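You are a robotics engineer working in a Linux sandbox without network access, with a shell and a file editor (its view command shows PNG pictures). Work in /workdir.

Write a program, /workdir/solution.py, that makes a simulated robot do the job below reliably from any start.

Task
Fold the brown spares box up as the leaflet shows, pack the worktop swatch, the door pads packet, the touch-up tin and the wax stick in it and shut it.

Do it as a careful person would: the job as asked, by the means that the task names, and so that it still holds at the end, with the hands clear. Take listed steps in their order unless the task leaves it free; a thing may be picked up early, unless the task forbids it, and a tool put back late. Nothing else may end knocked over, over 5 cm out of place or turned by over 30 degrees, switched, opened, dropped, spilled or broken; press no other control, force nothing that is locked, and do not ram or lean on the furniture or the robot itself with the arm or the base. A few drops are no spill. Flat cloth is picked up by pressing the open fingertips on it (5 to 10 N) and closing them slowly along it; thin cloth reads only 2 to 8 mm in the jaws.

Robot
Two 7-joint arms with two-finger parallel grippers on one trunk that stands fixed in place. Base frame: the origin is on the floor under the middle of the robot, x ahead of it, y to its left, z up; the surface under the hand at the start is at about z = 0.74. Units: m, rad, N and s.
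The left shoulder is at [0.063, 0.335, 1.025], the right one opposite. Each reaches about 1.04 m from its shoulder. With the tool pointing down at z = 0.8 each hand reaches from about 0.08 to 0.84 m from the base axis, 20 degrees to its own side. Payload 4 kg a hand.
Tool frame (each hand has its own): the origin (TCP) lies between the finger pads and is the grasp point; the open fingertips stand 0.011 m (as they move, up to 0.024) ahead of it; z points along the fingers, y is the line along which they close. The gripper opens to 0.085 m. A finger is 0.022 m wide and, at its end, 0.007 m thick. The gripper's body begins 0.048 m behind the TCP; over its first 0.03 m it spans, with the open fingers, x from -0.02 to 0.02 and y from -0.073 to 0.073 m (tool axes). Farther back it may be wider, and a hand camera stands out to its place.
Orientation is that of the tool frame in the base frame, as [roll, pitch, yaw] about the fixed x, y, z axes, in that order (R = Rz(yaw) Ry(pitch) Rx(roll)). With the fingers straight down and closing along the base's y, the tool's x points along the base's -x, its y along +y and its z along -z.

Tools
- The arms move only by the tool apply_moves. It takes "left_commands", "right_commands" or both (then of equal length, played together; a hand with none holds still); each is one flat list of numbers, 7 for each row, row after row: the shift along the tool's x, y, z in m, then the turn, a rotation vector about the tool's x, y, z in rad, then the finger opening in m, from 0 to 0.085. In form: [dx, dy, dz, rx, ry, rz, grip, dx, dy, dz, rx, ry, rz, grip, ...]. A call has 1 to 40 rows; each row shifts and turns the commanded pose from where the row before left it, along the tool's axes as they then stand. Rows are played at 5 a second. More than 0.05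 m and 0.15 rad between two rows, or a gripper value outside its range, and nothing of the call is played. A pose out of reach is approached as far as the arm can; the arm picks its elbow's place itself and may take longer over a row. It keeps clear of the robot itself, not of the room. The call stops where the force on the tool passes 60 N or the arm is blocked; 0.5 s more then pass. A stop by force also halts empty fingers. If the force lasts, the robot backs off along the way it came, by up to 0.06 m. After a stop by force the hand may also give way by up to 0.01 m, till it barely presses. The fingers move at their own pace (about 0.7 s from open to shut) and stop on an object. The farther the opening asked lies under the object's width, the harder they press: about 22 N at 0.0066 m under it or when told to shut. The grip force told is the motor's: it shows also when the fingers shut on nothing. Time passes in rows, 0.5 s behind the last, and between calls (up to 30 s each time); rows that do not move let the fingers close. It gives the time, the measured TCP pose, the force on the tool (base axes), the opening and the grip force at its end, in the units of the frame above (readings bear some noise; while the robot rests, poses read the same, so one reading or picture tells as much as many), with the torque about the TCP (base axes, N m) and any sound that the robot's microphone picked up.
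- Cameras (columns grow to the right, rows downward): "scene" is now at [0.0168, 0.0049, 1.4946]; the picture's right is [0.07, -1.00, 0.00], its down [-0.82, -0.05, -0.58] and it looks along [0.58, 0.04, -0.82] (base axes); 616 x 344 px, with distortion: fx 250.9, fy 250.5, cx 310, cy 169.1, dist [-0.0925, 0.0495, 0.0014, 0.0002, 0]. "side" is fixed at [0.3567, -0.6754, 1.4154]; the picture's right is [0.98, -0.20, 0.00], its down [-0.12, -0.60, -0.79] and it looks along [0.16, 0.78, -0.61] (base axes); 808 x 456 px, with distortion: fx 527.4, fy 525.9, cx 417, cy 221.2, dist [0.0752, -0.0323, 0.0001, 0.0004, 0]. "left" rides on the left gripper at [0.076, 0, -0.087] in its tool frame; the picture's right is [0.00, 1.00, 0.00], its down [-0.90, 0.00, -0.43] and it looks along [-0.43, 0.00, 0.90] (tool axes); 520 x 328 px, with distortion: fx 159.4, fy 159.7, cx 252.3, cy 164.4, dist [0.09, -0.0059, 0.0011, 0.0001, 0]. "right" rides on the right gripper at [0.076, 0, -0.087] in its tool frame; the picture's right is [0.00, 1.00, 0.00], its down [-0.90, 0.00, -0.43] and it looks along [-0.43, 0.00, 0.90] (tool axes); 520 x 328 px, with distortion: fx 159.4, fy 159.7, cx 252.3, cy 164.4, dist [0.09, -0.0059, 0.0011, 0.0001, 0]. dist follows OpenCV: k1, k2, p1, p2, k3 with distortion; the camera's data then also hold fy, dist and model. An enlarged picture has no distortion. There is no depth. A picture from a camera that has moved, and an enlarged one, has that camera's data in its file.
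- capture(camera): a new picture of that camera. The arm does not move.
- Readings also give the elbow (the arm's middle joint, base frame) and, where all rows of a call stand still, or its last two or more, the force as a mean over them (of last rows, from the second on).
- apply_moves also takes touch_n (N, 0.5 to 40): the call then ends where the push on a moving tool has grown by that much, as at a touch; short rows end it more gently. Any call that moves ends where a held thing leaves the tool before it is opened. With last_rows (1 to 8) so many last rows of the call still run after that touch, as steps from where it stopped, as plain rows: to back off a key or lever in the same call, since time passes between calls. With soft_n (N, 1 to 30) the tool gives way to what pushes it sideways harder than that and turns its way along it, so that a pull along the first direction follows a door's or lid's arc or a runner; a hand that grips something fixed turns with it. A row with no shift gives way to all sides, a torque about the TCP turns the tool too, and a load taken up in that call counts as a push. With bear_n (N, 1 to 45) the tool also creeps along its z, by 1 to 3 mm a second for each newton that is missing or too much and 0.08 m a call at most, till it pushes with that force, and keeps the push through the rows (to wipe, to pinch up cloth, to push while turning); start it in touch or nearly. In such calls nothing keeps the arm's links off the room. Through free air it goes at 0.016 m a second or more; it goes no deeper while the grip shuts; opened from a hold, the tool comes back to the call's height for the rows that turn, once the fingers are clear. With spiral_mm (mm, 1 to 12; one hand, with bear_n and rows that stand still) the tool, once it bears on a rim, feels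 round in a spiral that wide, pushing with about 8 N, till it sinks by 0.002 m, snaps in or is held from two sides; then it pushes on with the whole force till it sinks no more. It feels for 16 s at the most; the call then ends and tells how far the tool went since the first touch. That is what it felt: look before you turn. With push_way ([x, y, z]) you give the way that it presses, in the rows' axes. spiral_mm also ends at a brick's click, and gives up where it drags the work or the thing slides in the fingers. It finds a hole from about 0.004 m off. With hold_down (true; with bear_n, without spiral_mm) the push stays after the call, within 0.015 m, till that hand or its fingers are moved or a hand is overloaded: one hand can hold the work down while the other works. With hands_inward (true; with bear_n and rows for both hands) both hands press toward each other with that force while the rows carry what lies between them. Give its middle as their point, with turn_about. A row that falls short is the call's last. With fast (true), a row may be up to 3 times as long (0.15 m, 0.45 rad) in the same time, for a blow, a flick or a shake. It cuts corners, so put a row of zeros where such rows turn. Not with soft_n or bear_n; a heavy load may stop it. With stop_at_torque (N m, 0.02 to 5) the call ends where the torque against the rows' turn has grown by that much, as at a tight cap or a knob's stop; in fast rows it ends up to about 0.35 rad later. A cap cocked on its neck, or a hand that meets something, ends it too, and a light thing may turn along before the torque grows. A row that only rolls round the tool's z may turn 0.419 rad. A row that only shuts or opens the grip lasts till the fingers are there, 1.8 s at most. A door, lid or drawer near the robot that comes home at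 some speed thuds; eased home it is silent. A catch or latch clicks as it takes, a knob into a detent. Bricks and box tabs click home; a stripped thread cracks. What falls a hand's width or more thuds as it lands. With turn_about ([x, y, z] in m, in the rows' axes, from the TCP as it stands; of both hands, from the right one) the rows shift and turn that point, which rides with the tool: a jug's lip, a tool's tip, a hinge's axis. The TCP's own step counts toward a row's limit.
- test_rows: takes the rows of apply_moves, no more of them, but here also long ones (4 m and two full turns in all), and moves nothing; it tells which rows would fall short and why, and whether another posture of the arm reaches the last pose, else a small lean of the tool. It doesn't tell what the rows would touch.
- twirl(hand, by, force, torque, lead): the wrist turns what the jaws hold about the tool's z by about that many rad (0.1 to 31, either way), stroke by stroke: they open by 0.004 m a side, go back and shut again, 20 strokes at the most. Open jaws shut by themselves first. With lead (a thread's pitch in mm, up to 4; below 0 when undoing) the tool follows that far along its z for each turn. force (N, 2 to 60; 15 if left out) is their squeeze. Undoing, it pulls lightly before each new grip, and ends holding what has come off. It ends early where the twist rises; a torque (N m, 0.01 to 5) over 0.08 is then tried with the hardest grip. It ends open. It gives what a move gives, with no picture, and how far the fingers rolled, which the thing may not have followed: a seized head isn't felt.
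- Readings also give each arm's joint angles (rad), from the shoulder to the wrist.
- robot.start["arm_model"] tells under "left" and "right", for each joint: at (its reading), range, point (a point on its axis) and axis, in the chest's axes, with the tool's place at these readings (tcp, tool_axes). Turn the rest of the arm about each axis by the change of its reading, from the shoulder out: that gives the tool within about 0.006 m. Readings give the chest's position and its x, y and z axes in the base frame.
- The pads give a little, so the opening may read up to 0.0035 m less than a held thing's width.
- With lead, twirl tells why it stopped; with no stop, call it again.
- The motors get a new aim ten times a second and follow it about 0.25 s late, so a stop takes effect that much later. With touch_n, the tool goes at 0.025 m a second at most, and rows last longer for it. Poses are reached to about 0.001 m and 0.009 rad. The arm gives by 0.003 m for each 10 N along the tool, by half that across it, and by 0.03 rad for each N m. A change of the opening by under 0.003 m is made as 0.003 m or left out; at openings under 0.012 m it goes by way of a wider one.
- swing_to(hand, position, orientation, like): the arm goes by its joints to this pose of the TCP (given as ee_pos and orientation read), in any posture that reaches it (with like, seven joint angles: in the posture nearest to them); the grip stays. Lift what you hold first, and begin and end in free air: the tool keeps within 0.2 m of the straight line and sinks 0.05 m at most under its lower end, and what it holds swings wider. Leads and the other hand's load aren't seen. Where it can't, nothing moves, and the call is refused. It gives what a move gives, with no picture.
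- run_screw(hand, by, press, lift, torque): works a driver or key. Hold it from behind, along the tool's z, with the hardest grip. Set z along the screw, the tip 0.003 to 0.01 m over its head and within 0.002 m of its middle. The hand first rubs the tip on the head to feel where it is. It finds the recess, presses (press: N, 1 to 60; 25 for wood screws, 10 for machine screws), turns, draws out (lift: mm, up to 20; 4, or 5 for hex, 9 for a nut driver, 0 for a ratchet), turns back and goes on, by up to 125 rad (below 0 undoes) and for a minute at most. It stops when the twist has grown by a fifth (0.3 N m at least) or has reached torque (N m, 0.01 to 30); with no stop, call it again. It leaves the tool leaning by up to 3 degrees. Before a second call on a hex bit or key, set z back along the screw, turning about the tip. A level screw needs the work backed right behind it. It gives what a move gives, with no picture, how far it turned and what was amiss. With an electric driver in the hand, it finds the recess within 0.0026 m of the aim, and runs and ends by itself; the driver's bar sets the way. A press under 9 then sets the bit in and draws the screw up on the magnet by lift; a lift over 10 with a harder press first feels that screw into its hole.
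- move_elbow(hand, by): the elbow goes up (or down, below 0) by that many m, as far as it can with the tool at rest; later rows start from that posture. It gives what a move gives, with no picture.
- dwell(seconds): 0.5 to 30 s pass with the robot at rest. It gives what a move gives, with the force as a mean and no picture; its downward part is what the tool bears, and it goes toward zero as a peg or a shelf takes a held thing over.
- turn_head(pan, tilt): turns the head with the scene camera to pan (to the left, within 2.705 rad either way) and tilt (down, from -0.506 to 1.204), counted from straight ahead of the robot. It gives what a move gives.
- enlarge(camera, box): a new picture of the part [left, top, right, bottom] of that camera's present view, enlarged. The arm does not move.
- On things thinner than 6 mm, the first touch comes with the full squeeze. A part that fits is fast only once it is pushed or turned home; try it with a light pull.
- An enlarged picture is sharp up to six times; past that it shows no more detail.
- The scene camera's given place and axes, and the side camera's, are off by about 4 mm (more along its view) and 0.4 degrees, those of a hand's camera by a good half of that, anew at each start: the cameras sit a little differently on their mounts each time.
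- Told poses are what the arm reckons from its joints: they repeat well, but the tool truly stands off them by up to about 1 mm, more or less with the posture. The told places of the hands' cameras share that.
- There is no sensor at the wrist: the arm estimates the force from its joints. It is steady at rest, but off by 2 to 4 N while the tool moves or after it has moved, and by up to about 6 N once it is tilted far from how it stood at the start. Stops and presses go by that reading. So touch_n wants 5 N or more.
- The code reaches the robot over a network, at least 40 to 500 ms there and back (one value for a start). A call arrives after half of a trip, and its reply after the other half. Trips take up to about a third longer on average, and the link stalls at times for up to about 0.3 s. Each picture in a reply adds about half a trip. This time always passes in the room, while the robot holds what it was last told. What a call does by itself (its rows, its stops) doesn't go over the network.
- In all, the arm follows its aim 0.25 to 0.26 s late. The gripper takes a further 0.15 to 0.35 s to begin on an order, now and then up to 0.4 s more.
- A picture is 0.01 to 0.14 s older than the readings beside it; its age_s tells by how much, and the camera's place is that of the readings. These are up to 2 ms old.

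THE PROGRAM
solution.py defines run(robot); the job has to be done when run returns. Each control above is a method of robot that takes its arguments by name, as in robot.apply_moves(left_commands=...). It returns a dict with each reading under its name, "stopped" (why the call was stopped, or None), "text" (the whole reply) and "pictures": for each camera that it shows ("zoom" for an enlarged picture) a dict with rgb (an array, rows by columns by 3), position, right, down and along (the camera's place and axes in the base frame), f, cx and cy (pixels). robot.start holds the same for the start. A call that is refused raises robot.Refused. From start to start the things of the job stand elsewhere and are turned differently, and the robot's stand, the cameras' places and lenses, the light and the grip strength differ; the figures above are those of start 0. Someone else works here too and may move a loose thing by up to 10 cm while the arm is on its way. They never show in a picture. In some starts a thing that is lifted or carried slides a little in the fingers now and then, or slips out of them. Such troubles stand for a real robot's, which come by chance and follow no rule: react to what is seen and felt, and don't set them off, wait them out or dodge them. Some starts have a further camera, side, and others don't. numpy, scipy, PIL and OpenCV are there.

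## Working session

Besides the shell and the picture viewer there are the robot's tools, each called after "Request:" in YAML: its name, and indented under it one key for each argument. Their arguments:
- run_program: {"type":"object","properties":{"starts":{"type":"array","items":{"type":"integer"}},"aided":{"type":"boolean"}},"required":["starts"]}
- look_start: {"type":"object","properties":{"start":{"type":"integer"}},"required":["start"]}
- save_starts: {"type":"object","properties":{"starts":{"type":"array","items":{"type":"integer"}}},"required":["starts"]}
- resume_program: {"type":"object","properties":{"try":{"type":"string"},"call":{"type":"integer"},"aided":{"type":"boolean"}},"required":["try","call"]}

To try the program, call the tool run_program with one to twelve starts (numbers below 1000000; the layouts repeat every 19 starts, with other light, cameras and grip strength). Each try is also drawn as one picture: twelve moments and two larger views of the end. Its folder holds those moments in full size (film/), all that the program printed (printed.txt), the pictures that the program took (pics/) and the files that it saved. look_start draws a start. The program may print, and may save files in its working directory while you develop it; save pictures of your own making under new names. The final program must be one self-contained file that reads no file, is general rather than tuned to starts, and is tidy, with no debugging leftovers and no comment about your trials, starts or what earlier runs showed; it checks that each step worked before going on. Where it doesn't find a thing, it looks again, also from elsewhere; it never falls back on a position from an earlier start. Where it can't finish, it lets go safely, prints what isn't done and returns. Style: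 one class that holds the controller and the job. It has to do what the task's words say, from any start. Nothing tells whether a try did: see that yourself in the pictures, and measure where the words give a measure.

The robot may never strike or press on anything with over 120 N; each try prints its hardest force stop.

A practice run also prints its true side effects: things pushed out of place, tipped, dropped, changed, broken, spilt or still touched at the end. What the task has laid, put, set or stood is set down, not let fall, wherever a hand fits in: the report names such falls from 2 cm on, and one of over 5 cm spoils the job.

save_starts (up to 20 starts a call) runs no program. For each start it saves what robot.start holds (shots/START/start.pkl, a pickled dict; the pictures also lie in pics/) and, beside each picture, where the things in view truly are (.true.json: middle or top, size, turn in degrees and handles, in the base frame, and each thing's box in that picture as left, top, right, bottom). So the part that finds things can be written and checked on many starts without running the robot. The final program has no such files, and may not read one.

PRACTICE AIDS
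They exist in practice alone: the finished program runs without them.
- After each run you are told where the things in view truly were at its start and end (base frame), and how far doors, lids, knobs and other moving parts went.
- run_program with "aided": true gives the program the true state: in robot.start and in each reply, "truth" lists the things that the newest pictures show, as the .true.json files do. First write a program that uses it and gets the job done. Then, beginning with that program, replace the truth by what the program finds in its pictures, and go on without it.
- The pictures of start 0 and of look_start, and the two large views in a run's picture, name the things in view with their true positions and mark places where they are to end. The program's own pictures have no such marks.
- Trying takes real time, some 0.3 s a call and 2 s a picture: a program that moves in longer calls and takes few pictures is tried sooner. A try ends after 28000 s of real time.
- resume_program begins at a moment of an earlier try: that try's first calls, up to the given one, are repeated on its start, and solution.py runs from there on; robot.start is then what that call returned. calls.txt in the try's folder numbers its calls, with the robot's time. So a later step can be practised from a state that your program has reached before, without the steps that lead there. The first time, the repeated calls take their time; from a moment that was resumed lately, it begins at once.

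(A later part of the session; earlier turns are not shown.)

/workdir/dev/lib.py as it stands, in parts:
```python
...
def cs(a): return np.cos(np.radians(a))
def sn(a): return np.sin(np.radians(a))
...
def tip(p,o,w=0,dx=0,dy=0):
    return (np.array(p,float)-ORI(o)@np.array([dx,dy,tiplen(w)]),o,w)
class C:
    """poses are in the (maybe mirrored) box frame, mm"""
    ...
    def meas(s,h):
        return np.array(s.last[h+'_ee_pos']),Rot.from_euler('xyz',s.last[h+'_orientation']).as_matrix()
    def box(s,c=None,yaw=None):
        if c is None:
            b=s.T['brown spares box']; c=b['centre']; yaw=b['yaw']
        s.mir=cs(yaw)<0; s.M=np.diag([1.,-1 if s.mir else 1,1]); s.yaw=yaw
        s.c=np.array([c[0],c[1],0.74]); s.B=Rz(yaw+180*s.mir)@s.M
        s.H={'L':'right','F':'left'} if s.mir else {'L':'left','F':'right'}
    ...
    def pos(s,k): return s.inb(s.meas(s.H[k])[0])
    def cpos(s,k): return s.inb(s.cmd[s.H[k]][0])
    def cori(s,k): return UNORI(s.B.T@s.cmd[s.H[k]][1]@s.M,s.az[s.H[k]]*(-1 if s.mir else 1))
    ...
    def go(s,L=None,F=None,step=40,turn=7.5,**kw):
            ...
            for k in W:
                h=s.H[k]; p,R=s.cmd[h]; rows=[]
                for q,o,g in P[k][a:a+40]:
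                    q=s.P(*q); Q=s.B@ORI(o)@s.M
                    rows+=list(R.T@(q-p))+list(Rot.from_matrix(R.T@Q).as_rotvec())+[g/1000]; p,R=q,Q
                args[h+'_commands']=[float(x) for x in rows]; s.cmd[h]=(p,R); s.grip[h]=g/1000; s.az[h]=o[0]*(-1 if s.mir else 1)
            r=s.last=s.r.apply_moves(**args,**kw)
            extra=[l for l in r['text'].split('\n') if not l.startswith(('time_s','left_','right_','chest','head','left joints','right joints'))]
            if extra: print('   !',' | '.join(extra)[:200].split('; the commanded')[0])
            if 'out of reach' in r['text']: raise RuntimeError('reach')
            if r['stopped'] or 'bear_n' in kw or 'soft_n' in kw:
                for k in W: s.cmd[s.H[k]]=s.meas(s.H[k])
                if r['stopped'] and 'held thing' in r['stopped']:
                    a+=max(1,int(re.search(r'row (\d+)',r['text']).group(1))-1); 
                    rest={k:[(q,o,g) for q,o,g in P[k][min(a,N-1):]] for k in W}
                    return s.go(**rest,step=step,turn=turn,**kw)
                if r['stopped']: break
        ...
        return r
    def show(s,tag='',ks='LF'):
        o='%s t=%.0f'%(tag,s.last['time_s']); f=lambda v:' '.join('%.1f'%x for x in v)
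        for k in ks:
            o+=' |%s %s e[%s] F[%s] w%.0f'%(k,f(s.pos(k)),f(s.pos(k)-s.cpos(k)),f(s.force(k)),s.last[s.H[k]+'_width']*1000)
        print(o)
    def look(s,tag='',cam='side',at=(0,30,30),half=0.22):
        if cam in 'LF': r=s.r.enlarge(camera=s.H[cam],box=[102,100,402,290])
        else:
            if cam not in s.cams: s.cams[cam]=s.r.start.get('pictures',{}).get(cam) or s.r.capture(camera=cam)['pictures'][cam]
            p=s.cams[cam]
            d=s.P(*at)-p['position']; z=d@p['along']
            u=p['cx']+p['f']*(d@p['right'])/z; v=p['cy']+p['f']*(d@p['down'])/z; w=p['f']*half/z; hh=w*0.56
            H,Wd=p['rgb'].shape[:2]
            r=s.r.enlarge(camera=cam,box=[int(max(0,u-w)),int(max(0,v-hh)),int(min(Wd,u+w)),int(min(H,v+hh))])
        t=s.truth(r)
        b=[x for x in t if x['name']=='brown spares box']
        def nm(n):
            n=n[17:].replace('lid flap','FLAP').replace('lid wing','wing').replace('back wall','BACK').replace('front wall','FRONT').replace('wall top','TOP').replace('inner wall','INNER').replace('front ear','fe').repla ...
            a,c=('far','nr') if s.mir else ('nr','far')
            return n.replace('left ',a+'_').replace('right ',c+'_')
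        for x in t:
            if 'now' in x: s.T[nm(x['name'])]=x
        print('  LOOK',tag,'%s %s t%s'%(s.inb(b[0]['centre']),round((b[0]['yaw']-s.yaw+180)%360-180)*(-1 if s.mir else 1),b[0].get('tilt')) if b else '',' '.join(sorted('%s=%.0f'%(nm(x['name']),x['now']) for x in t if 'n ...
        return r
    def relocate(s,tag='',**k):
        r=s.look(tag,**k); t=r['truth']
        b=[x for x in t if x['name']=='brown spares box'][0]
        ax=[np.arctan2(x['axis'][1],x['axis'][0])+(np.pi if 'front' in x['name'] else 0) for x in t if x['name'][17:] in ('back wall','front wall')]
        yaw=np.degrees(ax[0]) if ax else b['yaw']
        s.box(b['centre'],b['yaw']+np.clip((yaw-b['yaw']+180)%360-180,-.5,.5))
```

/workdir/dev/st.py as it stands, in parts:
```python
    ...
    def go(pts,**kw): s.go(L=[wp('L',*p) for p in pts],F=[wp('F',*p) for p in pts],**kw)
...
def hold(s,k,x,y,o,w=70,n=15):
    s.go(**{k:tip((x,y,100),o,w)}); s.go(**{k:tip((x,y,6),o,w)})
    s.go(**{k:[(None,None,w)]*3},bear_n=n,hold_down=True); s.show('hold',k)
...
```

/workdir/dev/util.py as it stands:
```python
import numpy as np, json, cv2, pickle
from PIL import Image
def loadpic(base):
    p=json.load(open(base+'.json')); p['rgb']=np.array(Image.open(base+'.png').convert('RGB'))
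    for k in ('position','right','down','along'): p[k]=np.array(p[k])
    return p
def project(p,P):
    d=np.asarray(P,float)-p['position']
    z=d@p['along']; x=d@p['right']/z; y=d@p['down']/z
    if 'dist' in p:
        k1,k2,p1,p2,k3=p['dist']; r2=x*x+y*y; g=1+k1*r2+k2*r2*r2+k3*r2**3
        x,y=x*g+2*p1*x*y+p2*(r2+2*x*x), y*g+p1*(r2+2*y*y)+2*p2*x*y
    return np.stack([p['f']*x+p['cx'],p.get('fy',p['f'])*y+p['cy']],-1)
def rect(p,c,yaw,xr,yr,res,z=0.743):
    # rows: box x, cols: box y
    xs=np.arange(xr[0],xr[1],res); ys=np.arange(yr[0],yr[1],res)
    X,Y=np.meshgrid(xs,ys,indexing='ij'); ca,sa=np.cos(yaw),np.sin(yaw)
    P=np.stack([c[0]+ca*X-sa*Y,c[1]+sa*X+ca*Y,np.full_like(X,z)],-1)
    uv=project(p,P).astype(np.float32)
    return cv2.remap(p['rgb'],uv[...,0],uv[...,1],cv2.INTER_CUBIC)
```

Request:
resume_program:
  try: "runs/021_start14"
  call: 71
  aided: true

```text
start 14: the program ran to its end; ended at 150 s after 8 calls; force stops 0; side effects: spares box is still touched; picture: runs/022_start14/film.png
truly, at the start (base frame, m): brown spares box middle [0.471, 0.035, 0.741], turned -176.0 degrees; worktop swatch middle [0.468, 0.37, 0.75], turned -162.0 degrees; brown spares box inside top [0.471, 0.033, 0.743], turned -176.0 degrees; door pads packet middle [0.54, -0.441, 0.75], turned -119.0 degrees; touch-up tin middle [0.597, 0.271, 0.753], turned -119.0 degrees; wax stick middle [0.755, 0.199, 0.749], turned 65.0 degrees; brown spares box back wall middle [0.478, -0.079, 0.741], turned to -0.0 degrees (shut 90.0, open 0.0); brown spares box right back ear middle [0.359, -0.085, 0.741], turned to 0.0 degrees (shut 90.0, open 0.0); brown spares box lid middle [0.485, -0.188, 0.741], turned to 0.0 degrees (shut 90.0, open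 0.0); brown spares box right lid wing middle [0.377, -0.198, 0.741], turned to 0.0 degrees (shut 90.0, open 0.0); brown spares box left back ear middle [0.597, -0.07, 0.741], turned to 0.0 degrees (shut 90.0, open 0.0); brown spares box right side middle [0.352, 0.027, 0.741], turned to -0.0 degrees (shut 90.0, open 0.0); brown spares box left lid wing middle [0.594, -0.185, 0.741], turned to 0.0 degrees (shut 90.0, open 0.0); brown spares box inner wall middle [0.46, 0.21, 0.741], turned to -0.0 degrees (shut 90.0, open 0.0); brown spares box wall top middle [0.462, 0.18, 0.741], turned to -0.0 degrees (shut 90.0, open 0.0); brown spares box left side middle [0.59, 0.042, 0.741], turned to 0.0 degrees (shut 90.0, open 0.0)
truly, at the end (base frame, m): brown spares box middle [0.475, 0.036, 0.741], turned -175.0 degrees; worktop swatch middle [0.468, 0.37, 0.75], turned -162.0 degrees; brown spares box inside top [0.475, 0.034, 0.743], turned -175.0 degrees; door pads packet middle [0.54, -0.441, 0.75], turned -119.0 degrees; touch-up tin middle [0.597, 0.271, 0.753], turned -119.0 degrees; wax stick middle [0.755, 0.199, 0.749], turned 65.0 degrees; brown spares box wall top middle [0.468, 0.119, 0.797], turned to 75.7 degrees (shut 90.0, open 0.0); brown spares box back wall middle [0.484, -0.078, 0.741], turned to 0.0 degrees (shut 90.0, open 0.0); brown spares box left back ear middle [0.545, -0.045, 0.77], turned to 84.4 degrees (shut 90.0, open 0.0); brown spares box right back ear middle [0.419, -0.056, 0.769], turned to 81.3 degrees (shut 90.0, open 0.0); brown spares box inner wall middle [0.469, 0.116, 0.771], turned to 103.3 degrees (shut 90.0, open 0.0); brown spares box front wall middle [0.468, 0.123, 0.769], turned to 89.7 degrees (shut 90.0, open 0.0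); brown spares box left side middle [0.567, 0.043, 0.769], turned to 88.5 degrees (shut 90.0, open 0.0); brown spares box right side middle [0.383, 0.029, 0.769], turned to 89.4 degrees (shut 90.0, open 0.0); brown spares box right front ear middle [0.406, 0.114, 0.769], turned to 89.6 degrees (shut 90.0, open 0.0); brown spares box left front ear middle [0.531, 0.124, 0.77], turned to 89.6 degrees (shut 90.0, open 0.0)
truly, parts that move: brown spares box back wall turns from 90 (shut) to 0 (open) degrees: -0 at the start, -0 to -0 on the way, 0 at the end; brown spares box right back ear turns from 90 (shut) to 0 (open) degrees: 0 at the start, 0 to 81.3 on the way, 81.3 at the end; brown spares box lid turns from 90 (shut) to 0 (open) degrees: 0 at the start, 0 to 0 on the way, 0 at the end; brown spares box right lid wing turns from 90 (shut) to 0 (open) degrees: 0 at the start, 0 to 0 on the way, 0 at the end; brown spares box left back ear turns from 90 (shut) to 0 (open) degrees: 0 at the start, 0 to 84.4 on the way, 84.4 at the end; brown spares box right side turns from 90 (shut) to 0 (open) degrees: -0 at the start, -0 to 90.2 on the way, 89.4 at the end; brown spares box left lid wing turns from 90 (shut) to 0 (open) degrees: 0 at the start, 0 to 0 on the way, 0 at the end; brown spares box inner wall turns from 90 (shut) to 0 (open) degrees: -0 at the start, -0 to 108.9 on the way, 103.3 at the end
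low t=143 |L 2.0 37.2 20.2 e[0.0 -0.2 0.0] F[-3.7 5.0 24.2] w73 |F 0.1 -76.6 32.6 e[0.1 0.4 2.8] F[-0.5 2.2 8.3] w25
  LOOK  [ 2.06 -0.86  1.  ] -1 t0 FRONT=89 INNER=69 TOP=93 far_be=84 far_fe=90 far_side=90 nr_be=81 nr_fe=90 nr_side=90
shut t=145 |L 2.0 37.1 20.2 e[0.0 -0.3 0.0] F[-3.8 5.0 24.4] w73 |F 0.5 -79.0 31.9 e[0.5 -1.0 1.9] F[0.1 -0.2 6.7] w21
  LOOK  [ 2.06 -0.86  1.  ] -1 t0 FRONT=89 INNER=87 TOP=81 far_be=84 far_fe=90 far_side=89 nr_be=81 nr_fe=90 nr_side=89
pull t=147 |L 2.1 36.9 20.2 e[0.1 -0.5 0.0] F[-3.9 5.1 24.6] w73 |F 0.8 -84.2 32.1 e[0.8 -2.2 2.1] F[0.4 -2.2 6.9] w10
  LOOK  [ 2.06 -0.86  1.  ] -1 t0 FRONT=90 INNER=109 TOP=71 far_be=84 far_fe=90 far_side=88 nr_be=81 nr_fe=90 nr_side=89
  LOOK rel [ 2.06 -0.86  1.  ] -1 t0 FRONT=90 INNER=103 TOP=76 far_be=84 far_fe=90 far_side=88 nr_be=81 nr_fe=90 nr_side=89
```

```bash
cd /workdir && cat > dev/e8.py <<'E'
def run(robot):
    s=C(robot); s.box((0.473,0.035),-176); s.grip[s.H['F']]=0.022
    s.go(F=[tip((0,-78,13),0,22),tip((0,-77,7),0,24)],step=4); s.show('low'); s.look(cam='F')
    r=s.go(F=[tip((0,-78,7),0,0)]*5+[tip((0,-83,7),0,0)]*6); s.show('shut'); s.look(cam='F'); print(r['text'][-500:], [k for k in r if 'left' not in k and 'right' not in k])
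    s.go(F=[tip((0,-83.3,7),0,30)]*3+[tip((0,-83.3,80),0,30)],step=15); s.look('rel',cam='F')
    s.go(F=[tip((0,-83.3,80),(-90,0,0),0),tip((0,-83.3,64),(-90,0,0),0)],step=15)
    for z in (54,48,40):
        r=s.go(F=[tip((0,-83.3,z),(-90,0,0),0)],step=3); s.show('press'); s.look(cam='F')
    s.r.dwell(seconds=4)
    s.go(F=[tip((0,-83.3,80),(-90,0,0),0)],step=4); s.look('rel',cam='F')
    s.go(L=tip((0,35,120),(90,0,15),70),F=tip((0,-100,160),-90,0)); s.look()
E
cat dev/lib.py dev/st.py dev/e8.py > solution.py
```

```text
(no output)
```

Request:
resume_program:
  try: "runs/021_start14"
  call: 71
  aided: true

```text
start 14: the program ran to its end; ended at 167 s after 20 calls; force stops 0; side effects: none; picture: runs/023_start14/film.png
truly, at the start (base frame, m): brown spares box middle [0.471, 0.035, 0.741], turned -176.0 degrees; worktop swatch middle [0.468, 0.37, 0.75], turned -162.0 degrees; brown spares box inside top [0.471, 0.033, 0.743], turned -176.0 degrees; door pads packet middle [0.54, -0.441, 0.75], turned -119.0 degrees; touch-up tin middle [0.597, 0.271, 0.753], turned -119.0 degrees; wax stick middle [0.755, 0.199, 0.749], turned 65.0 degrees; brown spares box back wall middle [0.478, -0.079, 0.741], turned to -0.0 degrees (shut 90.0, open 0.0); brown spares box right back ear middle [0.359, -0.085, 0.741], turned to 0.0 degrees (shut 90.0, open 0.0); brown spares box lid middle [0.485, -0.188, 0.741], turned to 0.0 degrees (shut 90.0, open 0.0); brown spares box right lid wing middle [0.377, -0.198, 0.741], turned to 0.0 degrees (shut 90.0, open 0.0); brown spares box left back ear middle [0.597, -0.07, 0.741], turned to 0.0 degrees (shut 90.0, open 0.0); brown spares box right side middle [0.352, 0.027, 0.741], turned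 to -0.0 degrees (shut 90.0, open 0.0); brown spares box left lid wing middle [0.594, -0.185, 0.741], turned to 0.0 degrees (shut 90.0, open 0.0); brown spares box inner wall middle [0.46, 0.21, 0.741], turned to -0.0 degrees (shut 90.0, open 0.0); brown spares box wall top middle [0.462, 0.18, 0.741], turned to -0.0 degrees (shut 90.0, open 0.0); brown spares box left side middle [0.59, 0.042, 0.741], turned to 0.0 degrees (shut 90.0, open 0.0)
truly, at the end (base frame, m): brown spares box middle [0.475, 0.036, 0.741], turned -175.0 degrees; worktop swatch middle [0.468, 0.37, 0.75], turned -162.0 degrees; brown spares box inside top [0.475, 0.035, 0.743], turned -175.0 degrees; door pads packet middle [0.54, -0.441, 0.75], turned -119.0 degrees; touch-up tin middle [0.597, 0.271, 0.753], turned -119.0 degrees; wax stick middle [0.755, 0.199, 0.749], turned 65.0 degrees; brown spares box wall top middle [0.468, 0.12, 0.796], turned to 90.7 degrees (shut 90.0, open 0.0); brown spares box right back ear middle [0.42, -0.056, 0.769], turned to 81.3 degrees (shut 90.0, open 0.0); brown spares box left back ear middle [0.544, -0.044, 0.769], turned to 84.4 degrees (shut 90.0, open 0.0); brown spares box right side middle [0.384, 0.029, 0.769], turned to 89.4 degrees (shut 90.0, open 0.0); brown spares box left side middle [0.567, 0.044, 0.769], turned to 89.4 degrees (shut 90.0, open 0.0); brown spares box back wall middle [0.484, -0.077, 0.741], turned to -0.0 degrees (shut 90.0, open 0.0); brown spares box front wall middle [0.468, 0.123, 0.769], turned to 89.5 degrees (shut 90.0, open 0.0); brown spares box inner wall middle [0.469, 0.116, 0.769], turned to 88.5 degrees (shut 90.0, open 0.0); brown spares box right front ear middle [0.406, 0.115, 0.769], turned to 89.6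 degrees (shut 90.0, open 0.0); brown spares box left front ear middle [0.531, 0.125, 0.769], turned to 89.6 degrees (shut 90.0, open 0.0)
truly, parts that move: brown spares box back wall turns from 90 (shut) to 0 (open) degrees: -0 at the start, -0 to -0 on the way, -0 at the end; brown spares box right back ear turns from 90 (shut) to 0 (open) degrees: 0 at the start, 0 to 81.3 on the way, 81.3 at the end; brown spares box lid turns from 90 (shut) to 0 (open) degrees: 0 at the start, 0 to 0 on the way, 0 at the end; brown spares box right lid wing turns from 90 (shut) to 0 (open) degrees: 0 at the start, 0 to 0 on the way, 0 at the end; brown spares box left back ear turns from 90 (shut) to 0 (open) degrees: 0 at the start, 0 to 84.4 on the way, 84.4 at the end; brown spares box right side turns from 90 (shut) to 0 (open) degrees: -0 at the start, -0 to 89.5 on the way, 89.4 at the end; brown spares box left lid wing turns from 90 (shut) to 0 (open) degrees: 0 at the start, 0 to 0 on the way, 0 at the end; brown spares box inner wall turns from 90 (shut) to 0 (open) degrees: -0 at the start, -0 to 108.1 on the way, 88.5 at the end
low t=143 |L 2.1 37.0 20.2 e[0.0 -0.2 0.0] F[-3.7 4.9 24.2] w73 |F 0.6 -76.5 32.8 e[0.6 0.5 2.0] F[-0.1 2.1 6.6] w25
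  LOOK  [ 2.06 -0.86  1.  ] -1 t0 FRONT=89 INNER=69 TOP=93 far_be=84 far_fe=90 far_side=90 nr_be=81 nr_side=90
shut t=147 |L 2.2 36.8 20.2 e[0.1 -0.5 0.0] F[-3.7 4.8 24.4] w73 |F 0.7 -84.5 32.7 e[0.7 -1.5 1.7] F[-0.1 0.4 6.5] w10
  LOOK  [ 2.06 -0.86  1.  ] -1 t0 FRONT=90 INNER=108 TOP=72 far_be=84 far_fe=90 far_side=88 nr_be=81 nr_side=89
t_force: [-3.4, -5.0, 24.4]
right_mean force: [-3.41, -5.03, 24.36]
right_still pressing with: 25
right_torque: [-0.33, -0.18, 0.24]
right_width: 0.0729
right_grip_force: 9.8
right_joint angles: [0.756, 0.838, 0.363, 1.702, -0.838, 0.703, -1.337]
right_elbow: [0.292, -0.119, 1.3051]
left joints allow a turn about the tool's z of: [4.538, -3.491]
chest position: [-0.0004, -0.0002, 1.0248]
chest axes: [[1.0, 0.0, 0.0005], [0.0, 1.0, 0.0001], [-0.0005, -0.0001, 1.0]]
head pan, tilt: [-0.112, 0.984] ['stopped', 'text', 'time_s', 'chest position', 'chest axes', 'head pan, tilt', 'truth', 'pictures']
  LOOK rel [ 2.06 -0.86  1.  ] -1 t0 FRONT=90 INNER=104 TOP=75 far_be=84 far_fe=90 far_side=88 nr_be=81 nr_side=89
   ! heard: click, click
press t=154 |L 2.2 36.5 20.2 e[0.1 -0.7 0.0] F[-3.5 4.3 24.0] w73 |F 0.3 -83.3 82.6 e[0.3 0.0 4.6] F[-2.0 -0.5 10.3] w0
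  LOOK  [ 2.06 -0.86  1.  ] -1 t0 FRONT=90 INNER=99 TOP=80 far_be=84 far_fe=90 far_side=89 nr_be=81 nr_side=89
press t=156 |L 2.2 36.5 20.3 e[0.1 -0.7 0.1] F[-3.4 4.3 24.0] w73 |F 0.6 -82.4 81.8 e[0.6 0.9 9.8] F[-4.4 -2.3 20.2] w0
  LOOK  [ 2.06 -0.86  1.  ] -1 t0 FRONT=90 INNER=94 TOP=85 far_be=84 far_fe=91 far_side=89 nr_be=81 nr_side=89
press t=157 |L 2.1 36.5 20.3 e[-0.0 -0.7 0.1] F[-3.2 4.2 23.6] w73 |F 0.6 -82.4 81.3 e[0.6 0.9 17.3] F[-8.5 -3.4 37.0] w0
  LOOK  [ 2.06 -0.86  1.  ] -1 t0 FRONT=90 INNER=90 TOP=90 far_be=84 far_fe=90 far_side=89 nr_be=81 nr_side=89
  LOOK rel [ 2.06 -0.86  1.  ] -1 t0 FRONT=90 INNER=88 TOP=91 far_be=84 far_fe=90 far_side=89 nr_be=81 nr_side=89
   ! stopped in row 2 (right hand): the held thing left the tool
  LOOK  [ 2.06 -0.86  1.  ] -1 t0 FRONT=90 INNER=88 TOP=91 far_be=84 far_fe=90 far_side=89 nr_be=81 nr_fe=90 nr_side=89
```

```bash
cd /workdir
tail -3 runs/023_start14/calls.txt; python3 - <<'E'
import sys; sys.path.insert(0,'dev')
from util import *
ims=[]
for n in range(19):
    p=loadpic(f'shots/{n}/pics/000_scene')
    r=rect(p,(0,0),0,(0.15,1.15),(-0.7,0.7),0.004,0.74)[::-1,::-1].copy()
    for x in np.arange(0.2,1.15,0.2):
        v=int((1.15-x)/0.004); r[v,::4]=(255,255,0)
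    for y in np.arange(-0.6,0.7,0.2):
        u=int((0.7-y)/0.004); r[::4,u]=(255,255,0)
    cv2.putText(r,str(n),(5,20),0,0.7,(255,0,0),2); ims.append(r)
ims.append(ims[0]*0)
Image.fromarray(np.vstack([np.hstack(ims[i:i+5]) for i in range(0,20,5)])).save('/tmp/a.png')
E
```

```text
89 167.0 s apply_moves
90 167.1 s capture
91 167.2 s enlarge
```

View /tmp/a.png

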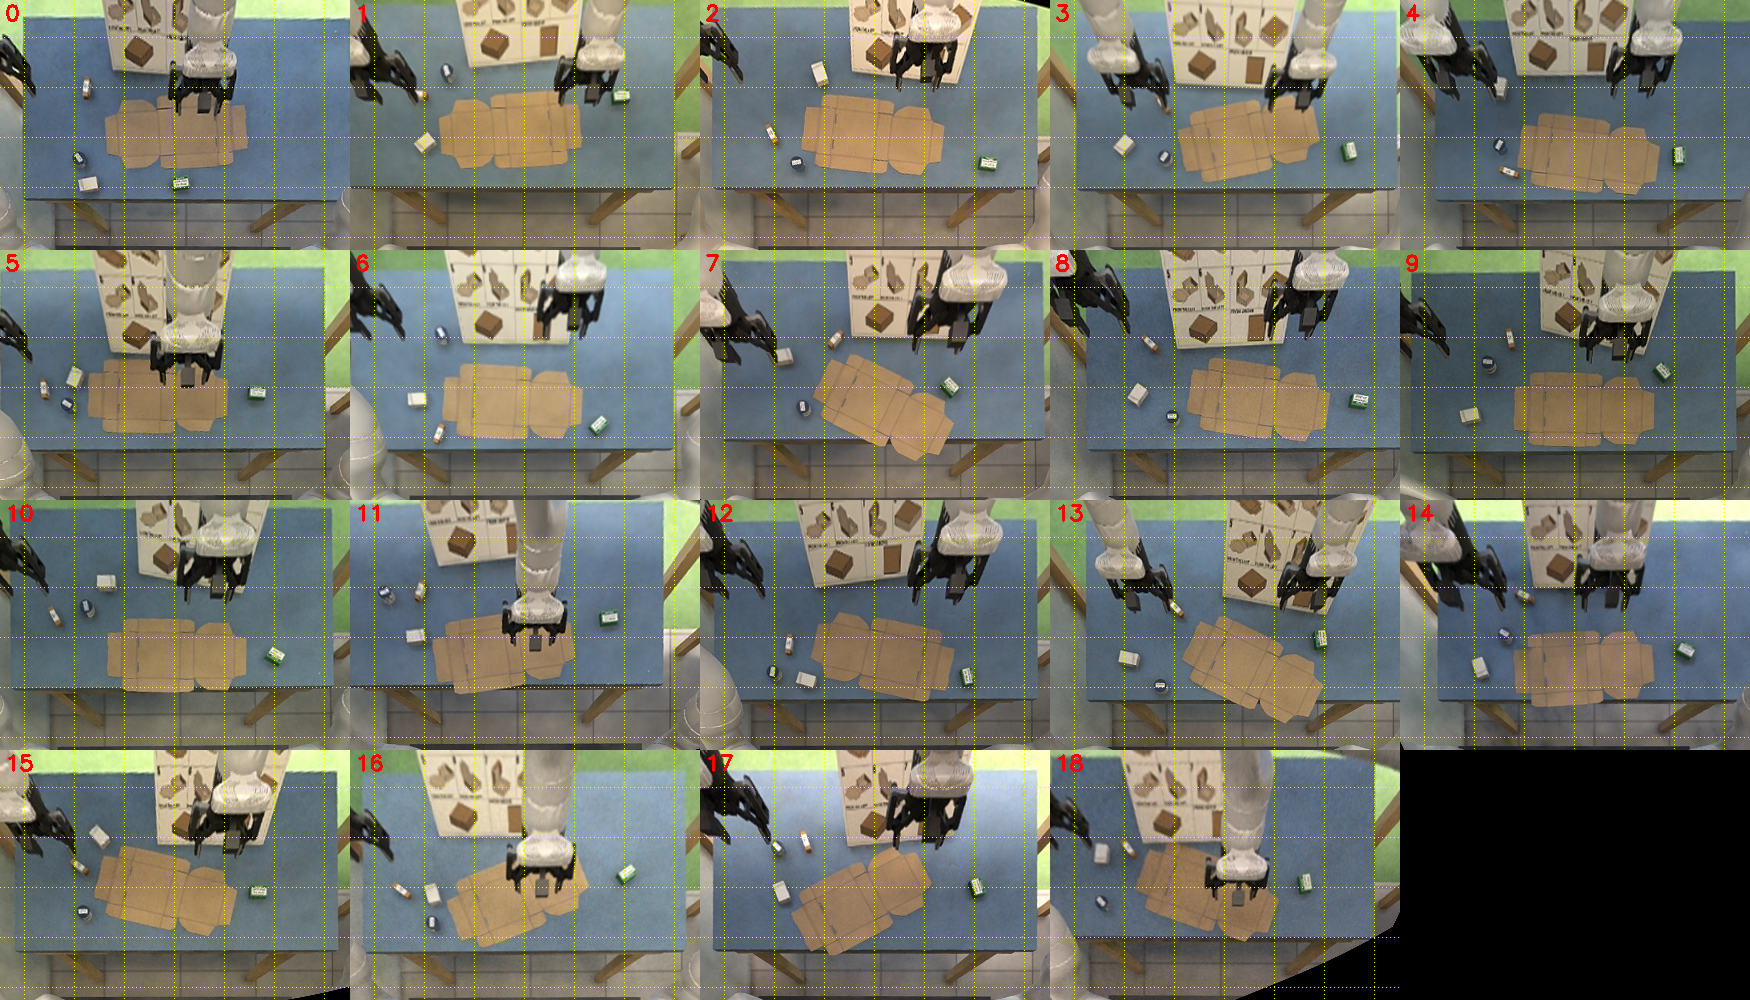

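```bash
cd /workdir && cat >> dev/st.py <<'E'
    
def arc(a,L,half,f=4,lean=None,lap=9):
    """tip centre (u outward from hinge, z) and outward lean for a fingertip that holds a panel at a degrees"""
    d=np.array([cs(a),sn(a)]); n=np.array([sn(a),-cs(a)])
    if a<=90:
        return L*cs(a)+1.5*sn(a)+half-0.8*min(14,f/max(sn(a),0.1)),max(0.5,1.5+L*sn(a)-1.5*cs(a)-lap),0
    lean=min(20,(a-90)*0.45) if lean is None else lean
    e=np.array([cs(lean),-sn(lean)])
    p=(L-lap-5*min(1,(a-90)/45))*d+(1.5+half*abs(n@e)-0.8*f)*n
    return p[0],p[1]+1.5,lean
def wings(s,over=176):
    w=44; O={'L':0,'F':180}; SG={'L':1,'F':-1}; RISE={'F':-0.1,'L':0.28}; Y=240; L=48
    def wp(k,u,z,lean=0,f=0):
        return tip((SG[k]*(87+u-0.8*f),Y,z-RISE[k]*f),(O[k],SG[k]*lean,0),w)
    def go(pts,**kw): s.go(L=[wp('L',*p) for p in pts],F=[wp('F',*p) for p in pts],**kw)
    s.go(L=[tip((100,240,130),0,w),wp('L',L+20,130)],F=[tip((-100,0,130),90,w),wp('F',L+20,130)]); go([(L+19,8)])
    E=L+11
    go([(E+5,0),(E,0),(E,0,0,12),(E,4,0,12),(E,5,0,20),(E-.6,12,0,20),(E-2.5,17,0,19),(E-5,22,0,17)],step=2.5); s.show('broke'); s.look()
    go([(E-2,15,0,8),(E+5,8)],step=3); s.look('rel')
    go([arc(10,L,11,0)]+[arc(a,L,11) for a in np.arange(16,over+1,5)],step=5); s.show('over')
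    s.r.dwell(seconds=3); s.look('held')
    go([arc(a,L,11,0) for a in np.arange(over,89,-10)]+[(30,50),(40,70),(40,120)],step=10)
    s.relocate('rel')
def flap(s,over=176):
    L=47.3; w=44
    s.go(L=tip((0,370,120),90,w),F=tip((0,150,120),(-90,0,-15),50))
    hold(s,'F',0,165,(-90,0,-15),w=50,n=25)
    def go(pts,**kw): s.go(L=[tip((0,304.7+u,z),(90,0,lean),w) for u,z,lean in pts],**kw)
    E=L+11
    go([(E+8,8,0)])
    go([(E+5,-.3,0),(E,-.3,0),(E-10,-.3,0),(E-10,4,0),(E-12,5,0),(E-12.6,12,0),(E-14,17,0),(E-16,22,0)],step=2.5); s.show('broke'); s.look()
    go([(E-8,15,0),(E+5,8,0)],step=3); s.look('rel')
    go([arc(10,L,11,0)]+[arc(a,L,11) for a in np.arange(16,over+1,5)],step=5); s.show('over')
    s.r.dwell(seconds=3); s.look('held')
    go([arc(a,L,11,0) for a in np.arange(over,89,-10)]+[(30,50,0),(40,70,0),(40,120,0)],step=10)
    s.go(F=tip((0,150,120),(-90,0,-15),50))
    s.relocate('rel')
E
sed -i 's/at=(0,30,30),half=0.22/at=(0,110,30),half=0.3/' dev/lib.py
cat > dev/e9.py <<'E'
def run(robot):
    s=C(robot); s.box((0.475,0.036),-175); s.relocate()
    s.go(L=tip((50,200,130),45,44),F=tip((-50,-100,160),0,44))
    wings(s); flap(s)
E
cat dev/lib.py dev/st.py dev/e9.py > solution.py
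```

```text
(no output)
```

Request:
resume_program:
  try: "runs/023_start14"
  call: 91
  aided: true

```text
start 14: the program ran to its end; ended at 243 s after 30 calls; force stops 0; side effects: none; picture: runs/024_start14/film.png
truly, at the start (base frame, m): brown spares box middle [0.471, 0.035, 0.741], turned -176.0 degrees; worktop swatch middle [0.468, 0.37, 0.75], turned -162.0 degrees; brown spares box inside top [0.471, 0.033, 0.743], turned -176.0 degrees; door pads packet middle [0.54, -0.441, 0.75], turned -119.0 degrees; touch-up tin middle [0.597, 0.271, 0.753], turned -119.0 degrees; wax stick middle [0.755, 0.199, 0.749], turned 65.0 degrees; brown spares box back wall middle [0.478, -0.079, 0.741], turned to -0.0 degrees (shut 90.0, open 0.0); brown spares box right back ear middle [0.359, -0.085, 0.741], turned to 0.0 degrees (shut 90.0, open 0.0); brown spares box lid middle [0.485, -0.188, 0.741], turned to 0.0 degrees (shut 90.0, open 0.0); brown spares box right lid wing middle [0.377, -0.198, 0.741], turned to 0.0 degrees (shut 90.0, open 0.0); brown spares box left back ear middle [0.597, -0.07, 0.741], turned to 0.0 degrees (shut 90.0, open 0.0); brown spares box right side middle [0.352, 0.027, 0.741], turned to -0.0 degrees (shut 90.0, open 0.0); brown spares box left lid wing middle [0.594, -0.185, 0.741], turned to 0.0 degrees (shut 90.0, open 0.0); brown spares box inner wall middle [0.46, 0.21, 0.741], turned to -0.0 degrees (shut 90.0, open 0.0); brown spares box wall top middle [0.462, 0.18, 0.741], turned to -0.0 degrees (shut 90.0, open 0.0); brown spares box left side middle [0.59, 0.042, 0.741], turned to 0.0 degrees (shut 90.0, open 0.0)
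truly, at the end (base frame, m): brown spares box middle [0.47, 0.033, 0.742], turned -175.0 degrees; worktop swatch middle [0.468, 0.37, 0.75], turned -162.0 degrees; brown spares box inside top [0.47, 0.032, 0.743], turned -175.0 degrees; door pads packet middle [0.54, -0.441, 0.75], turned -119.0 degrees; touch-up tin middle [0.597, 0.271, 0.753], turned -119.0 degrees; wax stick middle [0.755, 0.199, 0.749], turned 65.0 degrees; brown spares box right back ear middle [0.415, -0.059, 0.769], turned to 81.2 degrees (shut 90.0, open 0.0); brown spares box left back ear middle [0.54, -0.047, 0.769], turned to 84.3 degrees (shut 90.0, open 0.0); brown spares box back wall middle [0.48, -0.08, 0.742], turned to -0.0 degrees (shut 90.0, open 0.0); brown spares box lid flap middle [0.498, -0.293, 0.742], turned to 0.0 degrees (shut 90.0, open 0.0); brown spares box lid middle [0.489, -0.189, 0.741], turned to 0.0 degrees (shut 90.0, open 0.0); brown spares box right lid wing middle [0.381, -0.202, 0.742], turned to 0.3 degrees (shut 90.0, open 0.0); brown spares box left lid wing middle [0.597, -0.183, 0.742], turned to 0.1 degrees (shut 90.0, open 0.0); brown spares box right side middle [0.379, 0.026, 0.769], turned to 89.4 degrees (shut 90.0, open 0.0); brown spares box left side middle [0.562, 0.041, 0.769], turned to 89.3 degrees (shut 90.0, open 0.0); brown spares box wall top middle [0.463, 0.117, 0.796], turned to 90.7 degrees (shut 90.0, open 0.0)
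truly, parts that move: brown spares box back wall turns from 90 (shut) to 0 (open) degrees: -0 at the start, -0 to -0 on the way, -0 at the end; brown spares box right back ear turns from 90 (shut) to 0 (open) degrees: 0 at the start, 0 to 81.3 on the way, 81.2 at the end; brown spares box lid turns from 90 (shut) to 0 (open) degrees: 0 at the start, 0 to 0 on the way, 0 at the end; brown spares box right lid wing turns from 90 (shut) to 0 (open) degrees: 0 at the start, 0 to 0.4 on the way, 0.3 at the end; brown spares box left back ear turns from 90 (shut) to 0 (open) degrees: 0 at the start, 0 to 84.4 on the way, 84.3 at the end; brown spares box right side turns from 90 (shut) to 0 (open) degrees: -0 at the start, -0 to 89.5 on the way, 89.4 at the end; brown spares box left lid wing turns from 90 (shut) to 0 (open) degrees: 0 at the start, -0.1 to 0.1 on the way, 0.1 at the end; brown spares box inner wall turns from 90 (shut) to 0 (open) degrees: -0 at the start, -0 to 108.1 on the way, 88.5 at the end
  LOOK  [0. 0. 1.] 0 t0 FRONT=90 INNER=88 TOP=91 far_be=84 far_fe=90 far_side=89 nr_be=81 nr_side=89
broke t=184 |L 126.6 240.0 39.7 e[-0.8 -0.0 0.7] F[-0.6 -0.5 0.0] w44 |F -127.7 240.3 46.9 e[-0.3 0.3 1.4] F[0.6 0.0 0.0] w44
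  LOOK  [-6.98 -0.56  2.  ] 0 t0 far_be=84 far_side=89 nr_be=81 nr_side=89
  LOOK rel [-6.98 -0.56  2.  ] 0 t0 far_be=84 far_side=89 nr_be=81 nr_side=89
over t=195 |L 59.8 240.3 27.8 e[-0.8 0.3 2.2] F[0.4 0.5 1.6] w44 |F -61.2 240.3 27.4 e[-0.5 0.3 1.8] F[0.1 0.7 1.7] w44
  LOOK held [-5.98 -0.48  2.  ] 0 t0 far_be=84 far_fe=90 far_side=89 nr_be=81 nr_side=89
  LOOK rel [-5.98 -0.48  2.  ] 0 t0 far_be=84 far_side=89 nr_be=81 nr_side=89
hold t=215 |F 1.4 162.9 25.1 e[0.0 0.0 0.0] F[-2.7 -7.2 20.0] w52
broke t=222 |L -1.7 346.1 46.1 e[-1.7 -0.9 2.3] F[0.0 -0.4 0.3] w44 |F 2.3 163.5 24.8 e[0.9 0.6 -0.3] F[-2.7 -8.4 22.7] w52
  LOOK  [0.84 2.07 2.  ] 0 t0 INNER=88 far_be=84 far_side=89 nr_be=81 nr_side=89
  LOOK rel [0.84 2.07 2.  ] 0 t0 INNER=88 far_be=84 far_side=89 nr_be=81 nr_side=89
over t=233 |L -1.7 278.2 27.5 e[-1.7 -0.8 1.9] F[-0.6 1.0 1.4] w44 |F 2.4 163.6 24.8 e[0.9 0.7 -0.3] F[-2.8 -8.2 22.6] w52
  LOOK held [0.76 3.07 2.  ] 0 t0 INNER=88 far_be=84 far_side=89 nr_be=81 nr_side=89
   ! stopped in row 2 (left hand): the held thing left the tool
  LOOK rel [0.76 3.07 2.  ] 0 t0 TOP=91 far_be=84 far_side=89 nr_be=81 nr_side=89
```

```bash
cd /workdir && python3 - <<'E'
s=open('dev/lib.py').read()
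s=s.replace("    def show(s,","""    def settle(s,ks='LF'):
        W={k:(s.cpos(k),s.cori(k),None) for k in ks}
        for k in ks: s.cmd[s.H[k]]=s.meas(s.H[k])
        s.go(**W)
    def show(s,""")
s=s.replace("[:200].split('; the commanded')[0])","[:400])")
open('dev/lib.py','w').write(s)
s=open('dev/st.py').read()
s=s.replace("go([(L+19,8)])\n","go([(L+19,8)]); s.settle(); s.show('settled')\n")
s=s.replace("go([(E+5,0),(E,0),(E,0,0,12)","go([(E+5,-1),(E,-1)],step=2.5); s.show('down')\n    go([(E,0,0,12)")
s=s.replace("    go([(E+8,8,0)])\n","    go([(E+8,8,0)]); s.settle('L'); s.show('settled')\n").replace("(E+5,-.3,0),(E,-.3,0),(E-10,-.3,0)","(E+5,-1,0),(E,-1,0),(E-10,-1,0)")
open('dev/st.py','w').write(s)
E
cat dev/lib.py dev/st.py dev/e9.py > solution.py
```

```text
(no output)
```

Request:
resume_program:
  try: "runs/023_start14"
  call: 91
  aided: true

```text
start 14: the program ran to its end; ended at 244 s after 33 calls; force stops 0; side effects: none; picture: runs/025_start14/film.png
truly, at the start (base frame, m): brown spares box middle [0.471, 0.035, 0.741], turned -176.0 degrees; worktop swatch middle [0.468, 0.37, 0.75], turned -162.0 degrees; brown spares box inside top [0.471, 0.033, 0.743], turned -176.0 degrees; door pads packet middle [0.54, -0.441, 0.75], turned -119.0 degrees; touch-up tin middle [0.597, 0.271, 0.753], turned -119.0 degrees; wax stick middle [0.755, 0.199, 0.749], turned 65.0 degrees; brown spares box back wall middle [0.478, -0.079, 0.741], turned to -0.0 degrees (shut 90.0, open 0.0); brown spares box right back ear middle [0.359, -0.085, 0.741], turned to 0.0 degrees (shut 90.0, open 0.0); brown spares box lid middle [0.485, -0.188, 0.741], turned to 0.0 degrees (shut 90.0, open 0.0); brown spares box right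 lid wing middle [0.377, -0.198, 0.741], turned to 0.0 degrees (shut 90.0, open 0.0); brown spares box left back ear middle [0.597, -0.07, 0.741], turned to 0.0 degrees (shut 90.0, open 0.0); brown spares box right side middle [0.352, 0.027, 0.741], turned to -0.0 degrees (shut 90.0, open 0.0); brown spares box left lid wing middle [0.594, -0.185, 0.741], turned to 0.0 degrees (shut 90.0, open 0.0); brown spares box inner wall middle [0.46, 0.21, 0.741], turned to -0.0 degrees (shut 90.0, open 0.0); brown spares box wall top middle [0.462, 0.18, 0.741], turned to -0.0 degrees (shut 90.0, open 0.0); brown spares box left side middle [0.59, 0.042, 0.741], turned to 0.0 degrees (shut 90.0, open 0.0)
truly, at the end (base frame, m): brown spares box middle [0.504, 0.039, 0.742], turned -179.0 degrees; worktop swatch middle [0.468, 0.37, 0.75], turned -162.0 degrees; brown spares box inside top [0.504, 0.038, 0.743], turned -179.0 degrees; door pads packet middle [0.54, -0.441, 0.75], turned -119.0 degrees; touch-up tin middle [0.597, 0.271, 0.753], turned -119.0 degrees; wax stick middle [0.755, 0.199, 0.749], turned 65.0 degrees; brown spares box lid flap middle [0.508, -0.261, 0.764], turned to 99.9 degrees (shut 90.0, open 0.0); brown spares box right back ear middle [0.442, -0.049, 0.769], turned to 81.1 degrees (shut 90.0, open 0.0); brown spares box left back ear middle [0.568, -0.046, 0.769], turned to 84.2 degrees (shut 90.0, open 0.0); brown spares box back wall middle [0.505, -0.075, 0.742], turned to -0.0 degrees (shut 90.0, open 0.0); brown spares box lid middle [0.507, -0.184, 0.741], turned to 0.0 degrees (shut 90.0, open 0.0); brown spares box left lid wing middle [0.59, -0.186, 0.763], turned to 100.1 degrees (shut 90.0, open 0.0); brown spares box right lid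 wing middle [0.398, -0.189, 0.742], turned to 2.4 degrees (shut 90.0, open 0.0); brown spares box right side middle [0.412, 0.038, 0.769], turned to 89.4 degrees (shut 90.0, open 0.0); brown spares box left side middle [0.596, 0.04, 0.769], turned to 89.3 degrees (shut 90.0, open 0.0); brown spares box wall top middle [0.503, 0.123, 0.796], turned to 90.7 degrees (shut 90.0, open 0.0)
truly, parts that move: brown spares box back wall turns from 90 (shut) to 0 (open) degrees: -0 at the start, -0.2 to -0 on the way, -0 at the end; brown spares box right back ear turns from 90 (shut) to 0 (open) degrees: 0 at the start, 0 to 81.3 on the way, 81.1 at the end; brown spares box lid turns from 90 (shut) to 0 (open) degrees: 0 at the start, 0 to 0.1 on the way, 0 at the end; brown spares box right lid wing turns from 90 (shut) to 0 (open) degrees: 0 at the start, 0 to 15.7 on the way, 2.4 at the end; brown spares box left back ear turns from 90 (shut) to 0 (open) degrees: 0 at the start, 0 to 84.4 on the way, 84.2 at the end; brown spares box right side turns from 90 (shut) to 0 (open) degrees: -0 at the start, -0 to 89.4 on the way, 89.4 at the end; brown spares box left lid wing turns from 90 (shut) to 0 (open) degrees: 0 at the start, 0 to 172 on the way, 100.1 at the end; brown spares box inner wall turns from 90 (shut) to 0 (open) degrees: -0 at the start, -0 to 88.5 on the way, 88.5 at the end
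  LOOK  [0. 0. 1.] 0 t0 FRONT=90 INNER=88 TOP=91 far_be=84 far_fe=90 far_side=89 nr_be=81 nr_side=89
settled t=179 |L 153.4 240.4 29.5 e[-0.6 0.4 -0.3] F[-0.4 -1.8 2.4] w44 |F -154.4 238.8 29.6 e[-0.4 -1.2 -0.2] F[2.1 1.5 0.8] w44
down t=181 |L 146.4 240.1 22.3 e[0.4 0.1 1.5] F[2.1 -1.6 4.4] w44 |F -147.5 240.7 21.7 e[-1.5 0.7 0.9] F[-1.4 0.1 5.5] w45
broke t=185 |L 137.0 241.3 45.7 e[9.6 1.3 6.7] F[13.8 0.6 2.2] w44 |F -142.5 240.3 42.0 e[-15.1 0.3 -3.5] F[-15.7 -1.4 0.3] w45
  LOOK  [0. 0. 5.] 0 t2 far_be=84 far_side=89 far_wing=32 nr_be=81 nr_side=89 nr_wing=16
  LOOK rel [ 0.08 -1.    2.  ] 1 t0 far_be=84 far_side=89 far_wing=12 nr_be=81 nr_side=89 nr_wing=3
over t=196 |L 61.6 239.9 32.0 e[1.0 -0.1 6.4] F[1.2 1.0 12.8] w45 |F -61.6 240.3 27.2 e[-0.9 0.3 1.6] F[-0.6 -0.1 3.7] w45
  LOOK held [28.31 -2.75  2.  ] 4 t0 FLAP=1 INNER=88 far_be=84 far_side=89 far_wing=172 nr_be=81 nr_side=89 nr_wing=2
  LOOK rel [28.31 -2.75  2.  ] 4 t0 FLAP=1 far_be=84 far_side=89 far_wing=100 nr_be=81 nr_side=89 nr_wing=2
hold t=216 |F 1.8 161.6 25.2 e[0.0 0.0 0.0] F[-2.2 -7.3 20.5] w52
settled t=218 |L -0.1 370.5 29.8 e[-0.1 -0.5 0.0] F[-1.0 0.2 0.5] w44 |F 2.2 162.1 25.1 e[0.4 0.5 -0.1] F[-2.7 -8.1 22.4] w52
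broke t=223 |L 0.5 357.1 44.8 e[0.5 10.1 1.0] F[-2.4 15.2 4.7] w44 |F 2.8 161.8 24.7 e[1.0 0.2 -0.5] F[-2.9 -9.9 23.0] w52
  LOOK  [0.99 1.01 2.  ] 0 t0 FLAP=30 INNER=88 far_be=84 far_side=89 far_wing=100 nr_be=81 nr_side=89 nr_wing=2
  LOOK rel [0.98 2.01 2.  ] 0 t0 FLAP=12 INNER=88 far_be=84 far_side=89 far_wing=100 nr_be=81 nr_side=89 nr_wing=2
over t=234 |L 0.7 279.7 30.4 e[0.7 0.7 4.8] F[-1.7 3.6 10.0] w45 |F 3.0 162.3 24.8 e[1.2 0.7 -0.4] F[-2.1 -8.7 22.7] w52
  LOOK held [0.98 2.01 2.  ] 0 t0 FLAP=172 INNER=88 far_be=84 far_side=89 far_wing=100 nr_be=81 nr_side=89 nr_wing=2
   ! stopped in row 3 (left hand): the held thing left the tool; the commanded pose is now the measured one
  LOOK rel [0.98 2.01 2.  ] 0 t0 FLAP=100 TOP=91 far_be=84 far_side=89 far_wing=100 nr_be=81 nr_side=89 nr_wing=2
```

```bash
cd /workdir
cat >> dev/st.py <<'E'
AZS={'L':90,'F':-90}
def press(s,k,x,y,o,n=30):
    s.go(**{k:tip((x,y,100),o,0)}); s.go(**{k:tip((x,y,8),o,0)})
    s.go(**{k:[(None,None,0)]*3},bear_n=n,hold_down=True); s.show('hold',k)
def crease(s,k,hinge,u,L,over,back):
    h='F' if k=='L' else 'L'; u=np.array(u,float); hinge=np.array(hinge,float)
    V=np.array([[6.5,0],[12.5,6.5]]) if u[0] else np.array([[11.,0]]); V=np.vstack([V,V*(-1,1)])
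    def wp(x,z,lean=0): return tip((*(hinge+u*x),z),(AZS[k],*(u*lean)),0)
    def at(a,f=4,lap=9):
        d=np.array([cs(a),sn(a)]); n=np.array([sn(a),-cs(a)])
        if a<=85: return wp(L*cs(a)+1.5*sn(a)+V[:,0].max()-0.8*min(12,f/max(sn(a),0.1)),max(0.5,1.5+L*sn(a)-1.5*cs(a)-lap))
        lean=np.clip((a-90)*0.45,0,20); Q=V@np.array([[cs(lean),-sn(lean)],[sn(lean),cs(lean)]])
        p=(L-lap-7*np.clip((a-90)/45,0,1))*d+(1.5-(Q@n).min()-0.8*f)*n
        return wp(p[0],p[1]+1.5,lean)
    E=L+V[0,0]
    hp=hinge-u*back; ho=(AZS[h],*(-u*15))
    s.go(**{k:wp(E+12,100),h:tip((*hp,100),ho,0)})
    press(s,h,*hp,ho)
    s.go(**{k:wp(E+12,8)}); s.settle(k)
    s.go(**{k:[wp(E+5,-1),wp(E,-1),wp(E-9,-1),wp(E-10,5),wp(E-10,12)]},step=2.5); s.show('push')
    ez=(s.pos(k)-s.cpos(k))[2]
    s.go(**{k:[wp(E-12,L*sn(22)-ez),wp(E-14,L*sn(30)-ez)]},step=2.5); s.show('broke'); s.look()
    s.go(**{k:[wp(E-8,L*sn(20)-ez),wp(E,L*sn(12)),wp(E+12,8)]},step=3); s.look('rel')
    s.go(**{k:[at(10,0)]+[at(a) for a in np.linspace(16,over,32)]},step=5); s.show('over')
    s.r.dwell(seconds=3); s.look('held')
    s.go(**{k:[at(a,0) for a in np.arange(over,70,-10)]+[wp(45,45),wp(45,100)]},step=10)
    s.go(**{h:tip((*hp,100),ho,0)})
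    s.relocate('rel')
def lidpt(b,l,r,out=1.5):
    d=lambda t:np.array([cs(t),sn(t)])
    return np.array([86.6,1.5])+55.1*d(b)+r*d(b+l)+out*d(b+l-90)
def lid(s):
    press(s,'F',0,-30,(-90,0,-15),n=20)
    def wp(p,lean=0): return tip((0,p[0],p[1]),(90,0,lean),0)
    s.go(L=[wp((335,100)),wp((330,8))]); s.settle('L')
    def at(b,f,lap=0): 
        p=lidpt(b,0,164.5); return wp((p[0]+11-0.8*f*cs(b),max(-1,p[1]-lap-0.8*f*sn(b))))
    s.go(L=[wp((322,-1)),at(0,0,1),at(0,6,1),at(2,6),at(5,6)],step=3); s.show('5'); s.look()
    s.go(L=[at(b,6) for b in (10,15,20)],step=6); s.show('20'); s.look()
    s.go(L=[at(b,6) for b in (25,30)],step=6); s.show('30'); s.look()
    s.go(L=[at(b,6) for b in (35,40)],step=6); s.show('40'); s.look()
    s.go(L=[at(b,4) for b in (35,30,25,20,15)]+[wp((335,50))],step=8); s.show('rel'); s.look()
E
cat > dev/e10.py <<'E'
def run(robot):
    s=C(robot); s.box((0.504,0.039),-179); s.relocate()
    crease(s,'F',(-87,230),(-1,0),48,174,125)
    lid(s)
E
cat dev/lib.py dev/st.py dev/e10.py > solution.py; tail -1 runs/025_start14/calls.txt
```

```text
124 244.3 s enlarge
```

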